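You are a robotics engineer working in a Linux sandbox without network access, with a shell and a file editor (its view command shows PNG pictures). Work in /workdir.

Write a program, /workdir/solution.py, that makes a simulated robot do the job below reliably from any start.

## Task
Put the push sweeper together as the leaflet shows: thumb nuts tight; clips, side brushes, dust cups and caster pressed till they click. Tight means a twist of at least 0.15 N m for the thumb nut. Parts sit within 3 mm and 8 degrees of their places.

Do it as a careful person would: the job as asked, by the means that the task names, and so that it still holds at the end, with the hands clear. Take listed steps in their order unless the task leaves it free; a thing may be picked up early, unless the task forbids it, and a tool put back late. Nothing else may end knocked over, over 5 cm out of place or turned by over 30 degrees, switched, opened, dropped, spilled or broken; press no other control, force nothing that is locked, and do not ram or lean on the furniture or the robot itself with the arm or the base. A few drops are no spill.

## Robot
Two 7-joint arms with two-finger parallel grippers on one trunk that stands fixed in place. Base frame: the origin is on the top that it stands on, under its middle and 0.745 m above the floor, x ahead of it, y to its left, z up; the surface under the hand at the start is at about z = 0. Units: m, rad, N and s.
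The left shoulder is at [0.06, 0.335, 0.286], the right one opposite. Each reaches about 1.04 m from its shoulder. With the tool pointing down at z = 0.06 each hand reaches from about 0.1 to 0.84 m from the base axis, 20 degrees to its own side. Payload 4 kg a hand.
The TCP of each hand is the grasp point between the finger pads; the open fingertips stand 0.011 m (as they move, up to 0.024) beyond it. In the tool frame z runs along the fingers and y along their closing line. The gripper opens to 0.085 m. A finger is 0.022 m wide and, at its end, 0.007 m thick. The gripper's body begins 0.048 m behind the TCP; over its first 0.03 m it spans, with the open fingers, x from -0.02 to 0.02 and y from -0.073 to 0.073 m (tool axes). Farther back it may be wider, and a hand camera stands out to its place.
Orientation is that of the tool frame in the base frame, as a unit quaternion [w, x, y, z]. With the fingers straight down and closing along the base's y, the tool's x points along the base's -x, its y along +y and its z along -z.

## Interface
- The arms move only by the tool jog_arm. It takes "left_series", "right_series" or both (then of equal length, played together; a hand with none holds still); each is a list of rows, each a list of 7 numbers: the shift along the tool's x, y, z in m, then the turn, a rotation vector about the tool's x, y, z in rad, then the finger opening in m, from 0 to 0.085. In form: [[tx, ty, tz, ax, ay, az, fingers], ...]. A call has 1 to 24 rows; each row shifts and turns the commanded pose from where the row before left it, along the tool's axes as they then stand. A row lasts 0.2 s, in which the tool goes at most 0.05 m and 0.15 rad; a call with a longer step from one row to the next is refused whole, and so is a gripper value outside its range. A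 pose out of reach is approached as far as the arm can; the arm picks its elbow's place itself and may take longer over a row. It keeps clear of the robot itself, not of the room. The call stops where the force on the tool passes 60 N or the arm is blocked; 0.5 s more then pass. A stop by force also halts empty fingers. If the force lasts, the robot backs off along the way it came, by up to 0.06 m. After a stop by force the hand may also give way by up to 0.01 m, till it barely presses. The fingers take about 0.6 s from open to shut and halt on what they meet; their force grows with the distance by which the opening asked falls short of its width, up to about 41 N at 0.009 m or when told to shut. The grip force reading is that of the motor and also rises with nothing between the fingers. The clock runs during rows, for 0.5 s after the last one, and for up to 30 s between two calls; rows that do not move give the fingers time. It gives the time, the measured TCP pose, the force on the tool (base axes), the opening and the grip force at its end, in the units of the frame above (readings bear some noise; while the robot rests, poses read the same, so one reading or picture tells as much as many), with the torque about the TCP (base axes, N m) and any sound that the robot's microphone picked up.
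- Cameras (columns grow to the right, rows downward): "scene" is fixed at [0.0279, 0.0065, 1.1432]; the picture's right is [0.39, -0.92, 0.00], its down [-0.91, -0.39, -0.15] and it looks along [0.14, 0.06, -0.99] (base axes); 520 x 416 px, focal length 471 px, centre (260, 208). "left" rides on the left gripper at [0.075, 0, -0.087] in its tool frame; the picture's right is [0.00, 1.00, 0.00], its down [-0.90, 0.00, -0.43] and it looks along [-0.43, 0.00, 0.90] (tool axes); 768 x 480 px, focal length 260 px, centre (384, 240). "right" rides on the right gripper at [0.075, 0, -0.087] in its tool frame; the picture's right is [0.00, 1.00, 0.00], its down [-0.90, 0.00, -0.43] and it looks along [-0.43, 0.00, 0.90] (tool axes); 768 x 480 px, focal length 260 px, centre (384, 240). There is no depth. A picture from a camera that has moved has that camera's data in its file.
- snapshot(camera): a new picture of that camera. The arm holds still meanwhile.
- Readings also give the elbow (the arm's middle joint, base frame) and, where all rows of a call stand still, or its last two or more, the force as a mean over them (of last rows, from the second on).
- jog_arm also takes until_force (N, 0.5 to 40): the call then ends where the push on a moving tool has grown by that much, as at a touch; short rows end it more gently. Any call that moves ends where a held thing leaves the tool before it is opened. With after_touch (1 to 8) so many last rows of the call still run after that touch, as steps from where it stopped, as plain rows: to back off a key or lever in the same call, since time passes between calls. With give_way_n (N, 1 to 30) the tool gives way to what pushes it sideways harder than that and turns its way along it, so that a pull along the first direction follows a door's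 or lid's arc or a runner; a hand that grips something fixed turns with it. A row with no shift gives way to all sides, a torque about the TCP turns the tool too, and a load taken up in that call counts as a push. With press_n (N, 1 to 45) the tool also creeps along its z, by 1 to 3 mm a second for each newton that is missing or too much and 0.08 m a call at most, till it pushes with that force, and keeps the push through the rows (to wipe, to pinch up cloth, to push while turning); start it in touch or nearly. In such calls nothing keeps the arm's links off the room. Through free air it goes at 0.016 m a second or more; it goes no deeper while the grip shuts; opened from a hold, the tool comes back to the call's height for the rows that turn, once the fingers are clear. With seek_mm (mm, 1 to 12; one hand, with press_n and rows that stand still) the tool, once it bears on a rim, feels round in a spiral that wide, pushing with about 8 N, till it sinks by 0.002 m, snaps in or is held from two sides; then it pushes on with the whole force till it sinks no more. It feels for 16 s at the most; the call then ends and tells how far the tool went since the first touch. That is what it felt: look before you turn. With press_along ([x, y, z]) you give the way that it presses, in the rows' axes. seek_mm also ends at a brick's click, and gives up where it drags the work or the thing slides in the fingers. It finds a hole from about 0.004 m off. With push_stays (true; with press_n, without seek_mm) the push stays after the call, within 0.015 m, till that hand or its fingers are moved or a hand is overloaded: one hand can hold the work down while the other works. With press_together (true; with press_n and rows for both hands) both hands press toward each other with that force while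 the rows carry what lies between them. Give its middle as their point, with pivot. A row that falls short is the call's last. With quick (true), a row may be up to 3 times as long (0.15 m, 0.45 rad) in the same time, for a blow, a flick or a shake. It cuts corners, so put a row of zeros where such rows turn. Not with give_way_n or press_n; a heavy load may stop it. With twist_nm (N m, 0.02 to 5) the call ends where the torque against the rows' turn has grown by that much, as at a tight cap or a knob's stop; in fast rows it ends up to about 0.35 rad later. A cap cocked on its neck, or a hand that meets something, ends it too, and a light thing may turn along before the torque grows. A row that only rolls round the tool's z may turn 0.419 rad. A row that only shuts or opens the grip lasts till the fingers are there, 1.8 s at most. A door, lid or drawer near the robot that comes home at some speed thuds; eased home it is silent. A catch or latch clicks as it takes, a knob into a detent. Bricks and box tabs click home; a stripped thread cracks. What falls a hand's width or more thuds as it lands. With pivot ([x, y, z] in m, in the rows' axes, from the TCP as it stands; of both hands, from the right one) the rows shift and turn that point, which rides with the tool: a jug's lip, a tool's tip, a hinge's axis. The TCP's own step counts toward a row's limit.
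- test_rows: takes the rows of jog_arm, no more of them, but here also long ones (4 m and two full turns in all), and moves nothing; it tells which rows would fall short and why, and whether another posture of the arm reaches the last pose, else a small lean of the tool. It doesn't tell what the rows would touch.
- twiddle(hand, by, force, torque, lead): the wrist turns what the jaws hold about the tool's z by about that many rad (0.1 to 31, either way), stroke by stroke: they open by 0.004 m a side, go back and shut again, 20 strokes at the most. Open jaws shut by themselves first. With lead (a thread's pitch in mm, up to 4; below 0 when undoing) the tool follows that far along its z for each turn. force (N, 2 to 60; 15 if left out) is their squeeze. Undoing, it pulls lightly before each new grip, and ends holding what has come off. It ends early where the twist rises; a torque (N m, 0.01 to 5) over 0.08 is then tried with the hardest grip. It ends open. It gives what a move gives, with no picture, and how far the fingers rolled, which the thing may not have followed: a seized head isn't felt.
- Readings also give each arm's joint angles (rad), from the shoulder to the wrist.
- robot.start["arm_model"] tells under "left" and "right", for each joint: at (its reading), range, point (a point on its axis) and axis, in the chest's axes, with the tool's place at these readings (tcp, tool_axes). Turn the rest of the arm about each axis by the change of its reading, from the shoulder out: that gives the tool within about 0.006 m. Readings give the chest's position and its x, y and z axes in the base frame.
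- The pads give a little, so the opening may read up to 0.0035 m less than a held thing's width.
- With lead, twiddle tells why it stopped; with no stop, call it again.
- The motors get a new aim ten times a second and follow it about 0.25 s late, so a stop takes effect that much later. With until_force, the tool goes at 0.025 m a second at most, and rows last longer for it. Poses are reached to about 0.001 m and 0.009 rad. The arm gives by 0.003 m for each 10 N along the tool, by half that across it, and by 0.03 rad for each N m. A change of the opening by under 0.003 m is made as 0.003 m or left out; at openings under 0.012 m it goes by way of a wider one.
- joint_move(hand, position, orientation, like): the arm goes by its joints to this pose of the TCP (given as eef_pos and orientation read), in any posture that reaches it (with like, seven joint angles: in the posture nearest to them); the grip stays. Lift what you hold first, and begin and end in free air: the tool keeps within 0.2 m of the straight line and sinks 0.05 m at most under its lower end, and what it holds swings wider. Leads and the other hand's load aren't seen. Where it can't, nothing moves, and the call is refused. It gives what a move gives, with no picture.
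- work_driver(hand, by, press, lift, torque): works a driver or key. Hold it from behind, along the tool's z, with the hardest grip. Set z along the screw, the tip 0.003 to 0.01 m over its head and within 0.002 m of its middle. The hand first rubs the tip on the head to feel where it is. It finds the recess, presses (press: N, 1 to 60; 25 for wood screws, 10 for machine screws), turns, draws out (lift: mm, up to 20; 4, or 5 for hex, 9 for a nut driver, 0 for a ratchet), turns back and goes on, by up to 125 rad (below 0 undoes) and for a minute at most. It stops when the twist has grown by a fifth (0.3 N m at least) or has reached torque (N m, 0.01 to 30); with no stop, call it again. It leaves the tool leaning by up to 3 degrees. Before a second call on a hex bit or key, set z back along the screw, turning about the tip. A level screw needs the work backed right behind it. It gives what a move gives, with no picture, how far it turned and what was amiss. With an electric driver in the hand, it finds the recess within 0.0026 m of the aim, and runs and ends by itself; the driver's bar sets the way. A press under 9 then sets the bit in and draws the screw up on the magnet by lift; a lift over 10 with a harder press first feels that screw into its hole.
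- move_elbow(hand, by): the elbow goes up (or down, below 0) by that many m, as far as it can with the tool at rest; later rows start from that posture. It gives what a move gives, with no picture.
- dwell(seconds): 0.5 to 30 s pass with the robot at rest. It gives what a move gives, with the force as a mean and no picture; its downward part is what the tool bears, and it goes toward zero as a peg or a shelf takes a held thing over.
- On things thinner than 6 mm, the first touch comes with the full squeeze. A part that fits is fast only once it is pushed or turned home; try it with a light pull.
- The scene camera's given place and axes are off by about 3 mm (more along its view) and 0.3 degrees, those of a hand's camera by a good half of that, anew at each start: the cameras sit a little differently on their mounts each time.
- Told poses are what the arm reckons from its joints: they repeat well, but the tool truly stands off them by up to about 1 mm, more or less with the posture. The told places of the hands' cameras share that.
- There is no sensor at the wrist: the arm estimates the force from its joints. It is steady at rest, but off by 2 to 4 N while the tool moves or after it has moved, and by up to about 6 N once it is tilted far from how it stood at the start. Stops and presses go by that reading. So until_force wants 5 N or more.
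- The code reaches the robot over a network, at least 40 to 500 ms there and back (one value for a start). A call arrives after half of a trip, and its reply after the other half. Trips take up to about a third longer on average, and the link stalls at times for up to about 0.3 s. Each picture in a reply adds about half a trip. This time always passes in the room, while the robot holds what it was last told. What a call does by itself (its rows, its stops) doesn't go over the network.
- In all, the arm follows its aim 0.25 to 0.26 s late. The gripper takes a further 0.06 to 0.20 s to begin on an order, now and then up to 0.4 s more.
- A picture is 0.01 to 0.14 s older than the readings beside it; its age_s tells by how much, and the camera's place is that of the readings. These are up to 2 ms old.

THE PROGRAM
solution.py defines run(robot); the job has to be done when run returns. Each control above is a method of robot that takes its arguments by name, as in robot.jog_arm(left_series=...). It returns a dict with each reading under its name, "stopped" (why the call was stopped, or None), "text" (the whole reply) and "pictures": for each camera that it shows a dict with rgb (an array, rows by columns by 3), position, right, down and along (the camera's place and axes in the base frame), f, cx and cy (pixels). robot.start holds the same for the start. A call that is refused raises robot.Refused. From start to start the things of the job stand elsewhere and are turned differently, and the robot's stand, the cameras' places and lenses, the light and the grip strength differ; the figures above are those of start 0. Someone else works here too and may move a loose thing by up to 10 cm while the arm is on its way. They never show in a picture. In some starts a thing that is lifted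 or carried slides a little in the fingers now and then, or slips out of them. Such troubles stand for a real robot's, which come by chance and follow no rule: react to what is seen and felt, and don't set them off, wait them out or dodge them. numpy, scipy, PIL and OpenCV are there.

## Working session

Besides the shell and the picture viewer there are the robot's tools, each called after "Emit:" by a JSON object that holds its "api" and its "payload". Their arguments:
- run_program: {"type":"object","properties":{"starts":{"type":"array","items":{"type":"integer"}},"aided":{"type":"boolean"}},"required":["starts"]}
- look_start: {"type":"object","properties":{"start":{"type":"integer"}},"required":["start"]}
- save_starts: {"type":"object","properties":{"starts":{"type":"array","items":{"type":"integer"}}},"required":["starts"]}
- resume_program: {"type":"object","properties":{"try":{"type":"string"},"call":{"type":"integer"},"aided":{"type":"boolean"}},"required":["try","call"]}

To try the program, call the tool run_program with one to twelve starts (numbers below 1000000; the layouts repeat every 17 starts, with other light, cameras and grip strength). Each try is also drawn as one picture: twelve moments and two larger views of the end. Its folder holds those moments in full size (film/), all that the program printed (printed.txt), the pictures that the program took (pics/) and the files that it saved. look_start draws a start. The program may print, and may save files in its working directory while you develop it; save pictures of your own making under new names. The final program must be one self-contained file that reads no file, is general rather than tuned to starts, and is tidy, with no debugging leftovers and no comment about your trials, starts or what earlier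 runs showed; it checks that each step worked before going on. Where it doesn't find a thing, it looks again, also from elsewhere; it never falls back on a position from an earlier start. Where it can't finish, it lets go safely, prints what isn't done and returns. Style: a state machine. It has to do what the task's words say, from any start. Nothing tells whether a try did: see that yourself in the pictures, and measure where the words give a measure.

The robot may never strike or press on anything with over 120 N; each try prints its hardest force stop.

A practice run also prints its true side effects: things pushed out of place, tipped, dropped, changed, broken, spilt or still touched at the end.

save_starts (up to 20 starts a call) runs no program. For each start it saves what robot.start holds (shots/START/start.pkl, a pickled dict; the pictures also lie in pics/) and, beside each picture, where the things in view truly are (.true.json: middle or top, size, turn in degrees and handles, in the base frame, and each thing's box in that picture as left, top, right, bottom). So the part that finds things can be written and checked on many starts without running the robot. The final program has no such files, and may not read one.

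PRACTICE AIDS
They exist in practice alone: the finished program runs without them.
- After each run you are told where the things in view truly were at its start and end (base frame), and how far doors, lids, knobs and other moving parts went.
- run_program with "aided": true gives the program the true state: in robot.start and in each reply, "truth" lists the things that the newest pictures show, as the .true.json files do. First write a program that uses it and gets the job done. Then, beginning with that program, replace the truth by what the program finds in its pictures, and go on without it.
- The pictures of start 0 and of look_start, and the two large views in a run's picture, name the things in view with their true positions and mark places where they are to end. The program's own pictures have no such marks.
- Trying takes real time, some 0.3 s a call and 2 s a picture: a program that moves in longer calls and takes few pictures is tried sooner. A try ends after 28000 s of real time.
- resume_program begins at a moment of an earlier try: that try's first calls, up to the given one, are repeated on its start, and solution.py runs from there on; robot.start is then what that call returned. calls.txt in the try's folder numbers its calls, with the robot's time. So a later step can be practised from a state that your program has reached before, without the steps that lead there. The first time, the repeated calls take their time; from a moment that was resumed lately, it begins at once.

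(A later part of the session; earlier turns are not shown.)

```bash
cd /workdir; grep -v "CHOOSE [0-9]\|SEARCH [0-9]\|RECOVER\|^ \[\|missed [a-z]" runs/034_start113380/log.txt | cut -c1-160 | head -120
```

```text
[1391]   shell 0.46 0.45 [-0.03 -0.23 -0.14] [ 0.1 -0.2 -0.1]
[1393]   shell 0.42 0.39 [0.34 0.21 0.46] [ 0.1 -0.1 -0.1]
[1393] !! SEARCH: the shell doesn't show where it should be
[1393] FIND_SHELL 3764.7
[1395]   found shell 0.58 [0.25 0.41 0.14] [-0.1  0.2 -0.1]
[1399]   shell 0.7 0.52 [-0.45 -0.36  0.1 ] [ 0.  -0.   0.1]
[1401]   located cover 0.36 [ 0.317 -0.033  0.041] up [-0.941 -0.006  0.337] askew
[1401]   notice ['dust cu0.85^', 'thumb n0.91']
[1401]   shell 0.7 0.52 [-0.45 -0.36  0.1 ] [ 0.  -0.   0.1]
[1401]   notice ['thumb n0.83']
[1401]   notice ['thumb n0.92']
[1405]   notice ['side br0.79', 'thumb n0.93', 'caster0.74^']
[1408]   notice ['dust cu0.90^', 'dust cu0.64^', 'thumb n0.92']
[1411]   notice ['dust cu0.91']
[1418]   shell 0.97 0.47 [-0.55 -0.15 -0.4 ] [ 0.  -0.1 -0.1]
[1420]   located cover 0.87 [0.312 0.112 0.035] up [-0.007 -0.    -1.   ] askew
[1420] PLAN cover left 1.22 [0.061 0.    0.035] [0.312 0.112 0.035] w 46.0 lean 0 0
[1420] APPROACH 3875.7
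[1421] RELEASE 3892.3
[1422] CHECK 3893.7
[1423]   placed cover 1 [0.95 0.95] [-0.71  0.02 -0.54] [-0.1 -0.2  0.5]
[1423]   colour 80 0.99
[1423] RECORD 3893.7
[1423] PLAN thumb nut right 0.33 [ 0.061 -0.027  0.037] [ 0.317 -0.153  0.008] w 25.2 lean 0 0
[1423] APPROACH 3893.7
[1426]   notice ['dust cu0.73', 'thumb n0.84']
[1426]   seen 0.84 True [ 0.21  0.22 -0.  ] [-0.   0.  -0.1]
[1426] GRASP 3907.5
[1428]   close 0.86 [ 0.08  0.02 -0.01] [ 0.  -0.   0.2]
[1437]   width 24.7 missed [ 0.53 -0.03 -0.38] [-0.1 -0.1  0.1] [ 0.3 -0.2  1.4]
[1438] ALIGN 3923.4
[1440]   load 0.88 0.89 [-0.  -0.1 -0.1] 0.1 24.7 
[1440]   seat [-0.58 -0.57  0.28] [-0.   0.1  0.1]
[1442]   load 0.94 0.94 [-0.1 -0.1 -0.1] 0.1 24.7 
[1442]   seat [ 0.26 -0.02  0.27] [-0.1  0.1 -0. ]
[1442] INSERT 3927.7
[1444]   insert 0 gap 5.0 [0.4 0.3] [ 0.5 -1.9  1.3]
[1444] START_THREAD 3930.4
[1445]   started 4.8 [-2.  -2.7  9.4] 0.189
[1445] RELEASE 3934.3
[1449] CHECK 3939.5
[1450]   placed thumb nut 1 [0.27 0.86] [ 0.03 -0.21  5.57] [ 0.2 -0.2  0.2]
[1450]   colour 81 0.99
[1450] SCREW_DOWN 3939.5
[1453]   placed thumb nut 1 [0.23 0.86] [ 0.2  -0.11  5.58] [ 0.3 -0.2 -0.6]
[1453]   colour 81 0.95
[1453]   gap 11.9 shell yaw 0.6 [ 0.08 -0.28 -0.18] [-0.1 -0.1 -0. ] [ 1.    0.69 -0.04  1.68  0.04  0.78  1.31]
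[1472]   shell 0.64 0.53 [ 0.71  0.05 -0.49] [ 0.1 -0.2  0. ]
[1472]   placed thumb nut 1 [0.27 0.76] [ 0.1  -0.14  4.67] [ 0.7 -0.4 -0.2]
[1472]   colour 81 0.91
[1472]   gap 7.2 shell yaw 0.6 [-0.78 -0.01  0.28] [ 0.1  0.  -0. ] [ 1.18  0.7   0.26  1.7  -0.24  0.77  0.5 ]
[1491]   shell 0.63 0.54 [ 0.6   0.73 -0.54] [ 0.1 -0.2  0.1]
[1491]   placed thumb nut 1 [0.23 0.73] [ 0.1  -0.09  3.74] [ 0.7 -0.1 -0.3]
[1491]   colour 81 0.91
[1491]   gap 4.6 shell yaw 0.8 [-0.88  0.66  0.07] [-0.   0.  -0.1] [ 1.18  0.71  0.25  1.69 -0.23  0.77  0.49]
[1511]   placed thumb nut 1 [0.23 0.77] [ 0.05 -0.05  2.73] [ 0.9 -0.1 -0.4]
[1511]   colour 81 0.89
[1511]   gap 2.5 shell yaw 0.7 [-0.29  0.2   0.08] [0. 0. 0.] [ 1.19  0.72  0.27  1.69 -0.26  0.77  0.52]
[1530]   placed thumb nut 1 [0.74 0.74] [ 0.02 -0.15  1.69] [ 0.8 -0.2  0. ]
[1530]   colour 81 0.9
[1530]   gap 1.8 shell yaw 0.8 [-0.31  1.1  -0.09] [-0.   0.  -0.1] [ 1.18  0.72  0.26  1.69 -0.25  0.77  0.52]
[1540]   stroke True 0.16 [ 1.4 -0.7  2.3]
[1543]   placed thumb nut 1 [0.79 0.79] [ 0.17 -0.23  1.17] [0.2 0.1 0.1]
[1543]   colour 80 0.95
[1543]   gap 2.0 shell yaw 0.9 [0.11 0.46 0.12] [-0.1  0.1 -0. ] [ 1.03  0.71  0.01  1.68 -0.02  0.75  1.25]
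[1556]   placed thumb nut 1 [0.78 0.77] [-0.02 -0.24  0.52] [ 0.6 -0.1  0.2]
[1556]   colour 81 0.9
[1556]   gap 1.4 shell yaw 0.9 [-0.81  0.06 -0.07] [ 0.1 -0.1 -0.1] [ 1.19  0.72  0.26  1.69 -0.25  0.77  0.52]
[1556] TIGHTEN 4131.8
[1566]   idle [ 0.01  0.    0.09  0.02  0.07  0.08 -0.1   0.12  0.03]
[1583]   twists [0.19 0.07 0.14 0.05 0.08 0.13 0.04 0.03 0.08 0.27 0.1  0.21 0.06 0.01] [-1.2 -4.2 15.7] [-0.18  0.03 -1.05] [-0.1 -0.2 59.6]
[1586]   placed thumb nut 1 [0.77 0.77] [ 0.12 -0.15  0.4 ] [0.4 0.1 0. ]
[1586]   colour 80 0.95
[1586]   gap 1.5 shell yaw 0.9 [-0.08  0.01 -0.54] [-0.1  0.  -0. ] [ 1.01  0.71 -0.02  1.68  0.03  0.75  1.32]
[1603]   twists [ 0.02  0.07  0.16  0.25  0.04 -0.06  0.01  0.03  0.16 -0.08 -0.05  0.03 -0.08  0.12] [-1.2 -4.6 14. ] [-0.44 -0.29 -1.41] [-0.3 -0.3 59.8]
[1606]   placed thumb nut 1 [0.8 0.8] [ 0.12 -0.19  0.12] [ 0.3  0.1 -0.3]
[1606]   colour 80 0.95
[1606]   gap 2.7 shell yaw 0.8 [ 0.2  -0.37  0.32] [-0.   0.   0.2] [ 1.01  0.71 -0.01  1.68  0.01  0.74  1.34]
[1623]   twists [ 0.12 -0.08 -0.09 -0.09 -0.08 -0.24 -0.05  0.01 -0.06  0.22  0.01  0.1   0.08  0.12] [-0.2 -2.8 12.7] [-0.01  0.06 -0.93] [-0.1 -0.3 59.7]
[1626]   placed thumb nut 1 [0.79 0.79] [ 0.14 -0.27 -0.08] [0.2 0.2 0.1]
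[1626]   colour 80 0.95
[1626]   gap 2.2 shell yaw 0.7 [-0.12 -0.22 -0.28] [-0.  -0.1  0. ] [ 1.    0.71 -0.02  1.68  0.01  0.74  1.34]
[1633]   twists [0.14 0.18 0.29 0.2 ] [-1.3 -5.5 14.5] [ 0.2  -0.42 -1.05] [-0.  -0.2 16.5]
[1636]   placed thumb nut 1 [0.92 0.92] [ 0.26 -0.11 -0.17] [ 0.  -0.1 -0.2]
[1636]   colour 81 0.98
[1636]   gap 0.4 shell yaw 0.3 [-0.61  0.26 -0.24] [0.  0.1 0.4] [ 0.9   0.72 -0.2   1.68  0.2   0.75  1.93]
[1642]   twists [0.24 0.14 0.27] [-0.2 -3.3 13. ] [-0.91 -0.85 -0.41] [-0.2 -0.1 12.5]
[1645]   placed thumb nut 1 [0.89 0.89] [ 0.28 -0.2  -0.17] [-0. -0. -0.]
[1645]   colour 81 0.99
[1645]   gap 2.8 shell yaw 0.3 [0.23 0.31 0.19] [0.  0.2 0.1] [ 0.87  0.73 -0.24  1.67  0.23  0.76  1.98]
[1645] RELEASE 4228.2
[1648] CHECK 4232.6
[1649]   placed thumb nut 1 [0.9 0.9] [ 0.26 -0.12  0.13] [ 0.2 -0.5  0.4]
[1649]   colour 81 0.99
[1649] RECORD 4232.6
[1649] PLAN thumb nut left 0.34 [0.061 0.027 0.037] [0.336 0.393 0.008] w 25.2 lean 0 0
[1649] APPROACH 4232.6
[1653]   notice ['thumb n0.88', 'caster0.70^']
[1653]   seen 0.88 True [-0.4  -0.21  0.  ] [-0.  -0.  -0.9]
[1653] GRASP 4248.5
[1655]   close 0.87 [ 0.25  0.4  -0.09] [0.  0.  0.5]
[1664]   width 24.0 missed [-0.18 -0.04 -0.8 ] [-0.4 -0.   0.1] [-0.4 -1.2  0.6]
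[1665] ALIGN 4263.1
[1667]   load 0.82 0.82 [ 0.1 -0.1  0.5] 0.2 24.0 
[1667]   seat [ 0.19  0.62 -0.4 ] [-0.1 -0.  -0.1]
[1669]   load 0.07 0.57 [ 3.2 -0.1  0. ] 3.0 24.0 SLID
[1669]   seat [ 2.36  0.17 -0.26] [-0.1  3.1 -0. ]
[1669] INSERT 4268.1
[1671]   insert 0 gap 5.4 [ 0.6 -0. ] [-1.1 -1.5  0.4]
[1671] START_THREAD 4271.0
[1672]   started 5.1 [ 0.2 -3.3  9.6] 0.085
[1672] RELEASE 4274.9
[1676] CHECK 4280.1
[1677]   placed thumb nut 1 [0.17 0.21] [-0.03  0.03  8.34] [-0.4  0.2 -0.5]
[1677]   colour 81 0.21
[1683]   placed thumb nut 3 [0.12 0.17 0.17 0.17] [-0.18 -0.15  8.52] [0.1 0.5 0.1]
[1683]   colour 241 0.36
[1683] !! the thumb nut doesn't sit in its place
[1691]   located thumb nut 0.75 [0.33  0.153 0.05 ] up [0.916 0.402 0.012] askew
[1691] PLAN thumb nut left 7.36 staged [0.33  0.153 0.05 ] w 25.2 lean 30 50
```

```bash
cd /workdir; ls; ls src dev | head -150; wc -l src/*
```

```text
dev
pics
runs
shots
solution.py
src
src_v1
src_v2
src_v3
src_v4
start0
v
dev:
build.py
cal.pkl
dims.py
drop.py
drops_BRUSH.pkl
drops_CASTER.pkl
drops_CLIP.pkl
drops_COMB.pkl
drops_CUP.pkl
drops_LARGE_GEAR.pkl
drops_MIDDLE_GEAR.pkl
drops_NUT.pkl
drops_SMALL_GEAR.pkl
drops_WHEEL.pkl
e1.py
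e10.py
e11.py
e12.py
e13.py
e14.py
e15.py
e2.py
e3.py
e4.py
e5.py
e6.py
e7.py
e8.py
e9.py
ed.py
ends.py
explib.py
fitdims.py
grip.py
k.py
lib.py
log.py
m1.py
m2.py
m3.py
m4.py
mont.py
mosaic.py
old_a_head.py
old_b_solids.py
ov.py
resume.py
shell.pkl
show.py
t1.py
t10.py
t100.py
t11.py
t12.py
t13.py
t14.py
t15.py
t16.py
t17.py
t18.py
t19.py
t2.py
t20.py
t21.py
t22.py
t23.py
t24.py
t25.py
t26.py
t27.py
t28.py
t29.py
t3.py
t30.py
t31.py
t32.py
t33.py
t34.py
t35.py
t36.py
t37.py
t38.py
t39.py
t4.py
t40.py
t41.py
t42.py
t43.py
t44.py
t45.py
t46.py
t47.py
t48.py
t49.py
t5.py
t50.py
t51.py
t52.py
t53.py
t54.py
t55.py
t56.py
t57.py
t58.py
t59.py
t6.py
t60.py
t61.py
t62.py
t63.py
t64.py
t65.py
t66.py
t67.py
t68.py
t69.py
t7.py
t70.py
t71.py
t72.py
t73.py
t8.py
t80.py
t81.py
t9.py
t90.py
t91.py
t92.py
t93.py
t94.py
t95.py
t96.py
t97.py
t98.py
t99.py
tri.py
x_cov.py
x_cup.py
z.py

src:
a_head.py
b_solids.py
c_shapes.py
d_robot.py
e_views.py
f_kinds.py
g_finder.py
h_motion.py
    97 src/a_head.py
   163 src/b_solids.py
    97 src/c_shapes.py
   124 src/d_robot.py
   342 src/e_views.py
   243 src/f_kinds.py
   308 src/g_finder.py
   456 src/h_motion.py
   269 src/i_plan.py
   264 src/j_scout.py
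   614 src/k_job.py
  2977 total
```

```bash
cd /workdir; cat src/k_job.py
```

```text
# ---------------------------------------------------------------- the job

class State(Enum):
    GET_BEARINGS = auto()
    SURVEY = auto()
    CHOOSE = auto()
    SEARCH = auto()
    DRAG = auto()
    APPROACH = auto()
    GRASP = auto()
    SET_ASIDE = auto()
    ALIGN = auto()
    INSERT = auto()
    START_THREAD = auto()
    SCREW_DOWN = auto()
    TIGHTEN = auto()
    RELEASE = auto()
    CHECK = auto()
    PRESS = auto()
    RECORD = auto()
    RECOVER = auto()
    FIND_SHELL = auto()
    GIVE_UP = auto()
    CLEAR_HANDS = auto()
    DONE = auto()


PATIENCE = 100                  # rounds of the state machine that one part may take
AIMS = np.array([(0, 0), (0, 0), (0.8, 0), (-0.8, 0), (0, 0.8), (0, -0.8), (1.7, 0), (-1.7, 0), (1, 1.5), (-1, -1.5),
                 (1, -1.5), (-1, 1.5), (2.7, 0), (-2.7, 0)]) * MM        # along and across the pads
WAY_INTO_BAY = [(1.3, -1.8, 6.6, 4), (1.3, 1.1, 6.6, 4), (1.3, 0.9, 6.4, 0), (-1.6, 0.7, 6.3, 0),
                (-1.3, 0.6, 0.5, 0)]      # a cup's leading edge: mm ahead, lengthwise and up, and degrees of dip
PITCH, NEARLY_DOWN, NUDGE, TIGHT = 1.0 * MM, 0.4 * MM, 0.075, 0.21


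def off(a, b):  # dbg
    d = inverse(b) @ a  # dbg
    return f'{(d[:3, 3] / MM).round(2)} {(turn_of(d) / DEG).round(1)}'  # dbg


class Job:
    """The state machine: each state is the method of the same name, and returns the next state."""

    def __init__(self, robot):
        self.robot, self.room = robot, Room()
        self.arms = left, right = Arm(robot, "left", self.room), Arm(robot, "right", self.room)
        left.other, right.other = right, left
        self.scout, self.planner = Scout(self.room, self.arms), Planner(self.room, self.arms)
        self.first_views = []
        self.begin_afresh()

    def begin_afresh(self):
        """Forgets what concerned only the part just fitted."""
        self.plan, self.setback, self.staged = None, None, False
        self.rounds, self.troubles = 0, 0
        self.last_place, self.leads = None, []
        self.is_placed = self.is_tight = self.has_slid_down = self.has_fallen = self.room.heard_click = False
        self.rejections = 0                             # of the way in which the part sits, since it was last taken

    def run(self, state=State.GET_BEARINGS):
        while state is not State.DONE:
            dbg(state.name, self.arms[0].reading['time'])
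            try:
                state = getattr(self, state.name.lower())()
            except MISHAPS as setback:
                dbg(__import__('traceback').format_exc()) if not isinstance(setback, Setback) else 0
                print(f"{state.name}: {setback}")
                self.setback, self.troubles, self.rounds = setback, self.troubles + 1, self.rounds + 2
                state = State.RECOVER if self.rounds < PATIENCE + 12 else State.GIVE_UP
        left = [f"{kind.name} ({len(self.room.open_places[kind])})" for kind in self.room.wanted]
        print("not done: " + ", ".join(left) if left else "the sweeper is put together")

    @property
    def arm(self):
        return self.plan.arm

    @property
    def kind(self):
        return self.plan.part.kind

    @property
    def placed(self):
        """The part as it will be at the end of its trip."""
        plan = self.plan
        return Part(plan.part.shape, plan.goal if plan.place is None else self.room.shell.frame @ plan.goal, self.kind)

    def seat(self, above=0.0):
        """The tool's pose when the part is so far above the end of its trip."""
        return shifted(self.placed.frame @ self.plan.grasp, EZ * above)

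    def hover(self):
        """The tool's pose before it comes down to take the part."""
        return backed_off(self.plan.part.frame @ self.plan.grasp, rise_of(self.plan.part))

    def gap(self):
        return self.arm.tool[2, 3] - self.seat()[2, 3]

    def sits(self, part, place):
        height = part and part.height_over(self.room.shell.frame @ place)
        return height is not None and height < part.kind.headroom

    # ---- finding things

    def get_bearings(self):
        """Finds the shell and the leaflet. While the shell shows poorly, the hands look again from farther back."""
        room = self.room
        for arm in self.arms:
            centres, radii = arm.chain.beads(arm.posture[None], FULL_OPEN)
            room.widen(centres[0], radii)
            room.widen(arm.chain.shoulder, 0.1)
            room.on_table = np.vstack([room.on_table, arm.chain.shoulder[:2]])
            if self.troubles:
                arm.draw_in(max(0.55 - 0.08 * self.troubles, 0.3))
        room.widen(np.zeros(3), 0.2)
        self.first_views = views = self.first_views[:2] + [arm.look() for arm in self.arms]
        shell, agreement = find_shell(views)
        dbg('  bearings', round(agreement, 2), shell[:2, 3])
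        if agreement < max(0.5 - 0.1 * self.troubles, 0.2):
            raise Setback("the shell is not in sight")
        room.shell, room.leaflet = Thing(SHELL, shell), Thing(LEAFLET, find_leaflet(views, shell))
        room.widen(room.leaflet.corners, 0)
        self.scout.stake_out(room.shell, ELBOW_ROOM)
        self.scout.doubt(room.shell.centre, 0.5)
        for arm in self.arms:
            arm.draw_in(0.55)
        return State.SURVEY

    def survey(self):
        room, scout = self.room, self.scout
        for arm in self.arms:
            if not arm.calibrated:
                for view in scout.calibrate(arm):
                    scout.notice(view)
                for _ in range(3):
                    scout.look_round([arm])
        for _ in range(6):
            seen = [part.kind for part in room.loose if part.evidence > 0.2]
            if all(seen.count(kind) >= len(kind.places) for kind in KINDS):
                break
            scout.look_round()
        scout.surroundings = LEAST_ROOM
        dbg([(p.kind.name, round(p.evidence, 2)) for p in sorted(self.room.parts, key=lambda p: KINDS.index(p.kind))])
        return State.CHOOSE

    def choose(self):
        room, self.plan, self.is_placed, self.room.hoped = self.room, None, False, 0.0
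        self.rounds += 1
        if not room.wanted or self.rounds > PATIENCE:
            return State.CLEAR_HANDS
        kind = room.wanted[0]
        places = room.open_places[kind]
        parts = sorted((part for part in room.loose if part.kind is kind and part.is_sure),
                       key=lambda part: -part.trust - max(part.evidence, part.studied))[:len(places)]
        if len(parts) < len(places):
            return State.SEARCH
        for part in parts:
            is_doubtful = kind is CASTER or not part.is_upright or self.troubles > 1 or room.meets_stand(part)
            if is_doubtful and not part.studied:
                self.scout.study(part)
                return State.CHOOSE
        parts, may_stage = [part for part in parts if room.is_in_shell(part.centre)][:1] or parts, not self.staged
        for part, place in itertools.product(parts, places):
            if self.sits(part, place):
                parts, places, may_stage = [part], [place], False
        self.plan, self.leads = self.plan_trip(parts, places, may_stage), []
        if self.plan is None:
            for part in parts:
                part.studied = False
            raise Setback(f"no grasp on the {kind.name} can be reached")
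        dbg('PLAN', kind.name, self.plan.arm.side, round(self.plan.cost, 2), 'staged' if self.plan.place is None else self.plan.place[:3, 3], self.plan.part.centre.round(3), 'w', round(self.plan.width / MM, 1), 'lean', round(math.acos(np.clip(-(self.plan.part.frame @ self.plan.grasp)[2, 2], -1, 1)) / DEG), round(math.acos(np.clip(-self.seat()[2, 2], -1, 1)) / DEG))
        take = self.plan.part.frame @ self.plan.grasp
        room.hope_only_for(self.arm.extents(self.arm.chain.solve(np.array([take, self.hover(), self.seat()]))[0]))
        return State.APPROACH if self.plan.width else State.DRAG

    def plan_trip(self, parts, places, may_stage):
        """Counts on more and more room about the table, and in the end tries what else may free a part."""
        room, planner = self.room, self.planner
        plan = planner.best(parts, places, may_stage)
        if plan is None or plan.cost > 5:
            for part in parts:
                self.scout.stake_out(part, ELBOW_ROOM)
            plan = planner.best(parts, places, may_stage)
        usual, nipping = partial(planner.best, parts, places, may_stage), partial(planner.nipping, parts)
        attempts = [(usual, beyond) for beyond in (0.015, 0.035, 0.065, 0.1, 0.15)] + [(nipping, 0), (nipping, 0.05)]
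        for attempt, beyond in attempts + [(partial(planner.dragging, part), 0) for part in parts if part.studied]:
            if plan is None:
                room.hoped = beyond * ~room.walled
                plan = attempt()
        return plan

    def search(self):
        """One step in the search for a part: at doubtful sightings, where it last was, then everywhere."""
        room, scout, kind, last = self.room, self.scout, self.room.wanted[0], self.last_place
        unsure = [part for part in room.loose if part.kind is kind and not part.is_sure
                  and not any(other.kind is kind and other.overlaps(part) for other in scout.dismissed)]
        likely = [part for part in unsure if part.evidence > 0.12 or len(self.leads) == 1]
        if likely:
            with suppress(NoView):
                scout.study(max(likely, key=lambda part: part.evidence))
            return State.CHOOSE
        if not self.leads:
            if last is not None:
                scout.doubt(last, 0.15)
                self.leads += [scout.look_round] * (0 if room.is_in_shell(last, 0.02) else 2)
                self.leads += [partial(scout.rummage, kind, last, 0.08)]
            self.leads += [scout.look_round] * 3 + [partial(scout.rummage, kind, room.shell.centre, 0.14)]
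            self.leads += [partial(scout.doubt, room.shell.centre, 0.7)] + [scout.look_round] * 8
            self.leads += [scout.dismissed.clear]
        self.leads.pop(0)()
        return State.CHOOSE

    # ---- taking a part

    def touch(self, tool, rise):
        """Comes down with shut fingers till they meet something, as they should at this pose."""
        arm = self.arm
        arm.other.park([tool])
        arm.travel(shifted(tool, EZ * rise))
        arm.set_grip(0)
        arm.slide(shifted(tool, EZ * 0.01))
        arm.sink(shifted(tool, -EZ * 5 * MM))

    def drag(self):
        """Bears lightly on a part that is hemmed in, and draws it to where there is more room."""
        arm, part, moved = self.arm, self.plan.part, self.placed
        part.evidence, part.studied, self.last_place = 0.3, False, moved.centre
        self.touch(part.frame @ self.plan.grasp, rise_of(part))
        arm.step(shifted(arm.aim, -EZ * MM), MM)
        dbg('  bearing', arm.force, off(arm.tool, part.frame @ self.plan.grasp), moved.centre - part.centre)
        arm.step(shifted(arm.aim, moved.centre - part.centre), 1.5 * MM)
        dbg('  dragged', arm.force, off(arm.tool, self.seat()))
        part.frame = moved.frame
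        self.let_go(0)
        return State.CHOOSE

    def approach(self):
        arm, part, planned, hover = self.arm, self.plan.part, self.plan.part.frame, self.hover()
        arm.other.park([hover, self.seat(0.05)])
        if not arm.can_open_wide(arm.chain.solve(hover[None])[0][0]):
            arm.set_grip(self.plan.width + 2 * self.plan.play)
        arm.travel(hover)
        arm.open_wide()
        self.last_place = part.centre
        is_in_place = self.plan.place is not None and self.sits(part, self.plan.place)
        if is_in_place and (self.rejections < 2 or self.kind.threaded):
            self.room.parts.remove(part)
            return State.RELEASE
        score = self.scout.notice(arm.look()).get(part, 0)
        if not part.studied and score < part.kind.doubt + 0.1:
            part.evidence = min(part.evidence, 0.3)
        is_there = part in self.room.parts and part.is_sure
        dbg('  seen', round(score, 2), is_there, off(part.frame, planned))
        is_as_planned = norm(apply(planned, part.shape.centre) - part.centre) < 0.012 and (
            norm(turn_of(part.frame @ inverse(planned))) < 20 * DEG)
        return State.GRASP if is_there and is_as_planned and self.planner.can_take(self.plan) else State.CHOOSE

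    def grasp(self):
        plan, arm, part, room = self.plan, self.arm, self.plan.part, self.room
        arm.grip = min(plan.width + 2 * plan.play, FULL_OPEN)
        arm.slide(backed_off(part.frame @ plan.grasp, 0.03))
        free = leeway((1, 1, 1), (3, 3, 3)) if part.askew else leeway((20, 20, 0.4), (0, 0, 20))
        frame, agreement = refit(arm.look(), part, leeway((3, 3, 0), (0, 0, 3)) * (not part.askew), free,
                                 others=[room.shell] + room.fitted)
        dbg('  close', round(agreement, 2), off(frame, part.frame))
        part.evidence, part.studied = 0.3, False
        if agreement < 0.45 * part.score:
            raise Setback(f"the {part.kind.name} is no longer where it was")
        target = frame @ plan.grasp
        arm.sink(target, unit((backed_off(target, 1) - target)[:3, 3]))
        if norm((arm.tool - target)[:3, 3]) > 3 * MM:
            raise Setback(f"the fingers met something on their way to the {part.kind.name}")
        arm.set_grip(0)
        missed = inverse(arm.tool) @ target
        dbg('  width', round(arm.opening / MM, 1), 'missed', off(target, arm.tool), arm.force)
        if abs(arm.opening - plan.width) > 2 * MM + 0.03 * plan.width:
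            raise Setback(f"the fingers don't find the {part.kind.name} as it was seen")
        plan.grasp = plan.grasp @ inverse(pose(missed[:3, 3] * (1, 0, 1), turn(turn_of(missed) * EY)))
        room.parts.remove(part)
        room.stands += [part.stand] * bool(part.stand)
        arm.load, plan.width = Part(part.shape, inverse(plan.grasp), part.kind), arm.opening
        room.heard_click, self.has_fallen, self.rejections = False, False, 0
        if part.askew:
            arm.step(shifted(arm.aim, self.planner.way_out(arm)), 2 * MM)
        arm.slide(shifted(arm.aim, EZ * rise_of(arm.carried)))
        return State.SET_ASIDE if plan.place is None else State.ALIGN

    def follow_load(self, view):
        """Takes note of how the part lies between the pads; tells whether it has slid or turned there."""
        arm, tool = self.arm, view.told @ inverse(CAMERA)
        load, axes = arm.load.at(tool @ arm.load.frame), arm.level_axes
        outline = Outline(view, load)
        stayed = outline.agreement(settle([outline], load, leeway((0.4, 0.4, 0.7), (0.5, 1, 1)), axes, (3, 2, 2)))
        choices = [refit(view, load, leeway((along, 0, down), (0, 14, 0)),
                         leeway((along + 0.3, 0.4, down + 0.3), (0.5, 8, 1)), axes) for along, down in ((0, 8), (5, 0))]
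        choices = [(agreement - 0.06 * order, frame) for order, (frame, agreement) in enumerate(choices)
< truncated lines 298-304 >
...# a long part shows even how it has settled
            frame, agreement = fit(view, load, leeway((1.5, 0.5, 2), (1, 3, 1.5)), axes)
            dbg('  settled', round(agreement, 2), ((load.at(frame).centre - load.centre) @ axes / MM).round(1), (turn_of(frame @ inverse(load.frame)) @ axes / DEG).round(1))
            load = load.at(frame) if agreement > 0.62 else load
        arm.load.frame = inverse(tool) @ load.frame
        self.plan.grasp = inverse(arm.load.frame)
        return has_slid

    def carry_on(self, places):
        """Finds a new goal for the part in the fingers."""
        plan = self.planner.onward(self.plan, places)
        self.plan = plan or replace(self.plan, goal=self.plan.part.frame, place=None)
        return State.SET_ASIDE if self.plan.place is None else State.ALIGN

    def set_aside(self):
        arm, part = self.arm, self.placed
        arm.other.park([arm.tool, self.seat(0.05)])
        arm.travel(self.seat(rise_of(part)))
        view = arm.look()
        has_slid = self.follow_load(view)
        self.scout.notice(view, [arm.carried])
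        is_taken = any(other.overlaps(part) for other in self.room.loose if other.is_sure)
        if self.rounds < PATIENCE and (has_slid or is_taken):
            self.rounds += 4
            return self.carry_on([])
        arm.slide(self.seat(0.015))
        arm.sink(self.seat(0.5 * MM))
        part.evidence, self.last_place, self.staged = 0.25, part.centre, True
        self.room.parts.append(part)
        self.let_go(WIDE_PLAY)
        self.scout.notice(arm.look())
        return State.CHOOSE

    def let_go(self, play):
        arm = self.arm
        arm.load = None
        arm.set_grip(max(arm.opening, self.plan.width + 2 * play))
        arm.slide(backed_off(arm.aim, max(CARRY_HEIGHT + 0.025 - arm.aim[2, 3], 0.03)), 0.008)
        arm.open_wide()

    # ---- fitting it

    def sight(self):
        """Looks at the shell and the held part; tells whether either is far from where it was taken to be."""
        view, before = self.arm.look(), self.seat()
        self.follow_load(view)
        self.scout.track_shell(view, [self.arm.carried])
        dbg('  seat', off(self.seat(), before))
        change = inverse(before) @ self.seat()
        return norm(change[:3, 3]) > 0.012 or norm(turn_of(change)) > 5 * DEG

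    def align(self):
        if self.carry_on([self.plan.place]) is State.SET_ASIDE:
            return State.SET_ASIDE
        arm = self.arm
        arm.other.park([arm.tool, self.seat(0.05)])
        arm.travel(self.seat(rise_of(self.placed)))
        if self.sight():
            return self.back_out()
        arm.slide(self.seat(self.kind.entry + 4 * MM))
        return self.back_out() if self.sight() else State.INSERT

    def back_out(self):
        """Lifts the part clear, to come at its place anew."""
        self.arm.slide(shifted(self.arm.aim, EZ * max(rise_of(self.placed) - self.gap(), 0)))
        self.rounds += 4
        return State.ALIGN if self.rounds < PATIENCE else self.carry_on([])

    def ways_into_bay(self):
        """The tool's poses that feel a dust cup into its bay: one end dips past its stop and is drawn against it, the
        other follows, and then the back is drawn against its rail. Either end may lead, where the arm has room."""
        cup, arm, ways = self.placed, self.arm, []
        for end in (1, -1, 0):
            edge, axes = apply(cup.frame, EY * end * cup.shape.high[1]), cup.frame[:3, :3]
            moves = [np.r_[axes @ (ahead, end * along, up) * MM, axes @ EX * -end * dip * DEG]
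                     for ahead, along, up, dip in WAY_INTO_BAY]
            ways.append(np.array([nudged(self.seat(), move, edge) for move in moves]))
        strains = [arm.strain(way[:2], arm.opening, self.room.obstacles()).max() for way in ways[:2]]
        dbg('  ways', np.round(strains, 2))
        return [ways[k] for k in np.argsort(strains) if math.isfinite(strains[k])] or ways[2:]

    def lower_into_bay(self, aim, attempt):
        ways = self.ways_into_bay()
        first, *steps, last = [shifted(tool, aim) for tool in ways[attempt % len(ways)]]
        if self.arm.sink(first):
            for tool in steps:
                self.arm.step(tool, 2 * MM)
            self.arm.sink(last)

    def insert(self):
        arm, kind = self.arm, self.kind
        low = kind.entry - 3 * MM if kind is NUT else 0.5 * MM
        for attempt, aim in enumerate(AIMS @ arm.level_axes.T[:2]):
            if attempt:
                arm.slide(shifted(arm.aim, EZ * (kind.entry + 4 * MM - self.gap())), 4 * MM)
                if self.sight():
                    return self.back_out()
                arm.slide(shifted(self.seat(kind.entry + 3 * MM), aim), 4 * MM)
            enough = min((2.2 + 0.4 * attempt + 1.3 * kind.clicks) * MM, kind.nearly_in)
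            enough = kind.entry + 1.2 * MM if kind is NUT else enough
            target = shifted(self.seat(low), aim)
            if kind is CUP:
                self.lower_into_bay(aim, attempt)
            else:
                arm.sink(target)
            for share in (0.25, -0.25, 0.5) * kind.meshes:
                if enough < self.gap() < kind.entry - 4 * MM:
                    arm.sink(nudged(target, np.r_[0, 0, 0, EZ * share * kind.period], self.placed.centre))
            dbg('  insert', attempt, 'gap', round(self.gap() / MM, 1), ((arm.tool[:3, 3] - self.seat()[:3, 3]) @ self.room.shell.frame[:3, :2] / MM).round(1), arm.force)
            if self.gap() < enough or kind.clicks and self.room.heard_click:
                break
        else:
            raise Setback(f"the {kind.name} doesn't go into its place")
        self.is_placed = True
        for force in (18, 30) * kind.clicks:
            if not self.room.heard_click:
                arm.push_down(force)
                dbg('  push', force, 'gap', round(self.gap() / MM, 1), arm.force, self.room.heard_click)
        return State.START_THREAD if kind is NUT else State.RELEASE

    def start_thread(self):
        arm = self.arm
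        arm.push_down(8, np.tile(np.r_[0, 0, 0, EZ * STROKE / 16], (16, 1)))
        dbg('  started', round(self.gap() / MM, 1), arm.force, round(arm.twist, 3))
        self.has_slid_down = self.gap() < 3.5 * MM
        return State.RELEASE

    def height_of_nut(self):
        """How far the nut between the open fingers stands above its seat, as the camera sees it."""
        view = self.arm.look()
        before = self.seat()  # dbg
        self.scout.track_shell(view, [self.placed])
        nut = self.scout.at_place(self.placed, [view])
        dbg('  gap', round(self.gap() / MM, 1), 'shell yaw', round(yaw_of(self.room.shell.frame) / DEG, 1), off(self.seat(), before), self.arm.posture.round(2))
        if nut is None:
            raise Setback("the thumb nut is not on its stud")
        return nut.height_over(self.placed.frame)

    def grip_nut(self, height, depth):
        """Takes the nut at the beginning of a stroke, and bears down on it as far as the arm gives by that depth."""
        arm = self.arm
        arm.slide(self.seat(height))
        arm.set_grip(0)
        if abs(arm.opening - self.plan.width) > 2.5 * MM:
            raise Setback("the fingers don't find the thumb nut")
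        arm.step(shifted(arm.aim, -EZ * depth), 2 * MM)

    def free_nut(self):
        arm = self.arm
        arm.step(shifted(arm.aim, EZ * (arm.tool[2, 3] - arm.aim[2, 3])), 2 * MM)
        arm.set_grip(self.plan.width + 2 * WIDE_PLAY)

    def screw_down(self):
        arm, lead, midway = self.arm, PITCH * STROKE / math.tau, spun(EZ * STROKE / 2)
        arm.other.park([self.seat(0.05) @ midway])
        arm.travel(self.seat(0.05) @ midway)
        arm.grip = self.plan.width + 2 * WIDE_PLAY
        arm.slide(self.seat(NUT.entry + 4 * MM) @ midway)
        for _ in range(10):
            levels = np.arange(self.height_of_nut(), NEARLY_DOWN + lead, -lead)[:3]
            if not len(levels):
                return State.TIGHTEN
            for level in levels:
                self.grip_nut(level, 2 * MM)
                is_stiff = arm.roll(STROKE, 0.2, PITCH, twist_nm=0.35)
                dbg('  stroke', is_stiff, round(arm.twist, 2), arm.force) if is_stiff else 0
                self.free_nut()
                if is_stiff:
                    break
        raise Setback("the thumb nut doesn't run down its thread")

    def turn_against_twist(self, idle):
        """One short stroke, bearing down to hold the shell; gives the turn after which the nut felt tight, if any."""
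        arm, twists, before = self.arm, [], self.room.shell.frame
        self.grip_nut(0, 7 * MM)
        while len(twists) < 3 or len(twists) < 14 and np.mean(twists[-3:]) < TIGHT:
            arm.roll(NUDGE, NUDGE)
            twists.append(arm.twist - idle)
        dbg('  twists', np.round(twists, 2), arm.force, off(arm.tool, self.seat()))
        self.free_nut()
        is_down = self.height_of_nut() < 0.8 * MM
        dragged = norm(turn_of(self.room.shell.frame @ inverse(before)))
        if is_down and (np.mean(twists[-3:]) >= TIGHT or dragged > 5 * DEG):
            return len(twists) * NUDGE - dragged
        return math.inf

    def tighten(self):
        """The twist is read against that of an empty stroke. A tight nut resists again as soon as it is taken anew."""
        arm, idle, has_resisted = self.arm, [], False
        arm.slide(self.seat(MM))
        for _ in range(9):
            arm.roll(1.5 * NUDGE, 2 * NUDGE)
            idle.append(arm.twist)
        dbg('  idle', np.round(idle, 2))
        for _ in range(12):
            free_turn = self.turn_against_twist(np.mean(idle))
            if has_resisted and free_turn < 30 * DEG:
                self.is_tight = True
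                return State.RELEASE
            has_resisted = math.isfinite(free_turn)
        self.rounds += PATIENCE // 4
        raise Setback("the thumb nut doesn't get tight")

    def release(self):
        self.is_placed = True
        self.let_go(CLOSE_PLAY)
        return State.CHECK

    def check(self):
        scout, kind, view = self.scout, self.kind, self.arm.look()
        scout.track_shell(view, [self.placed])
        self.last_place, found = self.placed.centre, scout.at_place(self.placed, [view])
        if self.is_tight or kind.clicks and self.room.heard_click:
            return State.RECORD
        if self.has_slid_down:
            overturned = scout.at_place(self.placed.at(self.placed.frame @ NUT.rests[-1]), [view])
            if overturned and overturned.score > 0.85 * (found.score if found else 0):
                self.has_slid_down = False
                return self.reject(overturned, "the thumb nut is upside down")
        if self.has_fallen or not self.sits(found, self.plan.place):
            views = scout.views_of(self.placed.centre, 0.7 * self.placed.shape.radius)
            found = scout.at_place(self.placed, views)
        if not self.sits(found, self.plan.place):
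            return self.reject(found, f"the {kind.name} doesn't sit in its place")
        return State.SCREW_DOWN if kind is NUT else State.PRESS if kind.clicks else State.RECORD

    def reject(self, part, reason):
        """The part counts as loose again, and is looked for if it wasn't seen."""
        print(reason)
        self.room.parts += [part] if part and (part.score > 0.55 or not part.studied) else []
        self.rejections, self.troubles, self.rounds = self.rejections + 1, self.troubles + 1, self.rounds + 2
        return State.CHOOSE

    def press(self):
        arm, tool = self.arm, self.planner.pressing(self.arm, self.placed)
        if tool is not None:
            self.touch(tool, 0.04)
            for force in (25, 35, 45):
                if not self.room.heard_click:
                    arm.push_down(force)
                    dbg('  press', force, off(arm.tool, tool), arm.force, self.room.heard_click)
            arm.slide(shifted(tool, EZ * 0.04))
            arm.open_wide()
        if self.room.heard_click:
            return State.RECORD
        return self.reject(replace(self.placed, evidence=0.25), f"the {self.kind.name} doesn't click")

    def record(self):
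        plan, room = self.plan, self.room
        room.parts.append(Part(plan.part.shape, plan.goal, self.kind, fitted=True))
        room.open_places[self.kind] = [place for place in room.open_places[self.kind] if place is not plan.place]
        self.begin_afresh()
        return State.CHOOSE

    # ---- setbacks, and the end

    def recover(self):
        """Frees the hand from where the setback left it."""
        if self.room.shell is None:
            return State.GET_BEARINGS
        if self.plan:
            arm = self.arm
            if isinstance(self.setback, Slip):
                self.has_fallen = True
                self.last_place = apply(arm.tool, apply(inverse(self.plan.grasp), self.kind.shape.centre))
                is_over_goal = norm((self.last_place - self.placed.centre)[:2]) < 4 * MM
                self.is_placed |= self.plan.place is not None and is_over_goal
            elif not self.scout.has_lost_shell:
                self.planner.shun(arm, arm.tool)
            self.is_placed |= bool(self.kind.clicks and arm.load and self.room.heard_click)
            if arm.load and not self.is_placed:
                arm.step(shifted(arm.aim, EZ * max(CARRY_HEIGHT - arm.carried.corners[:, 2].min(), 0)), 8 * MM)
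            else:
                self.let_go(CLOSE_PLAY if self.is_placed else self.plan.play)
        return State.FIND_SHELL if self.scout.has_lost_shell else self.take_up_again([])

    def find_shell(self):
        self.scout.find_shell_again()
        return self.take_up_again([self.plan.place] if self.plan and self.plan.place is not None else [])

    def take_up_again(self, places):
        """The state in which the work goes on after a setback; a part in the fingers may go to these places."""
        if self.is_placed:
            return State.CHECK
        if self.plan and self.arm.load:
            return self.carry_on(places)
        if self.plan:
            self.scout.notice(self.arm.look())
        return State.CHOOSE if all(arm.calibrated for arm in self.arms) or self.rounds > PATIENCE else State.SURVEY

    def give_up(self):
        """Sets down what is still held, straight below where it is, and lifts the open hands."""
        for arm in self.arms:
            with suppress(*MISHAPS):
                if arm.load:
                    arm.sink(shifted(arm.aim, -EZ * arm.carried.corners[:, 2].min()))
            arm.load = None
            with suppress(*MISHAPS):
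                arm.set_grip(arm.opening + 2 * CLOSE_PLAY)
                arm.step(backed_off(arm.aim, max(0.15 - arm.aim[2, 3], 0)), 8 * MM)
        return State.CLEAR_HANDS

    def clear_hands(self):
        for arm in self.arms:
            with suppress(*MISHAPS):
                arm.park()
        return State.DONE


def run(robot):
    Job(robot).run()
```

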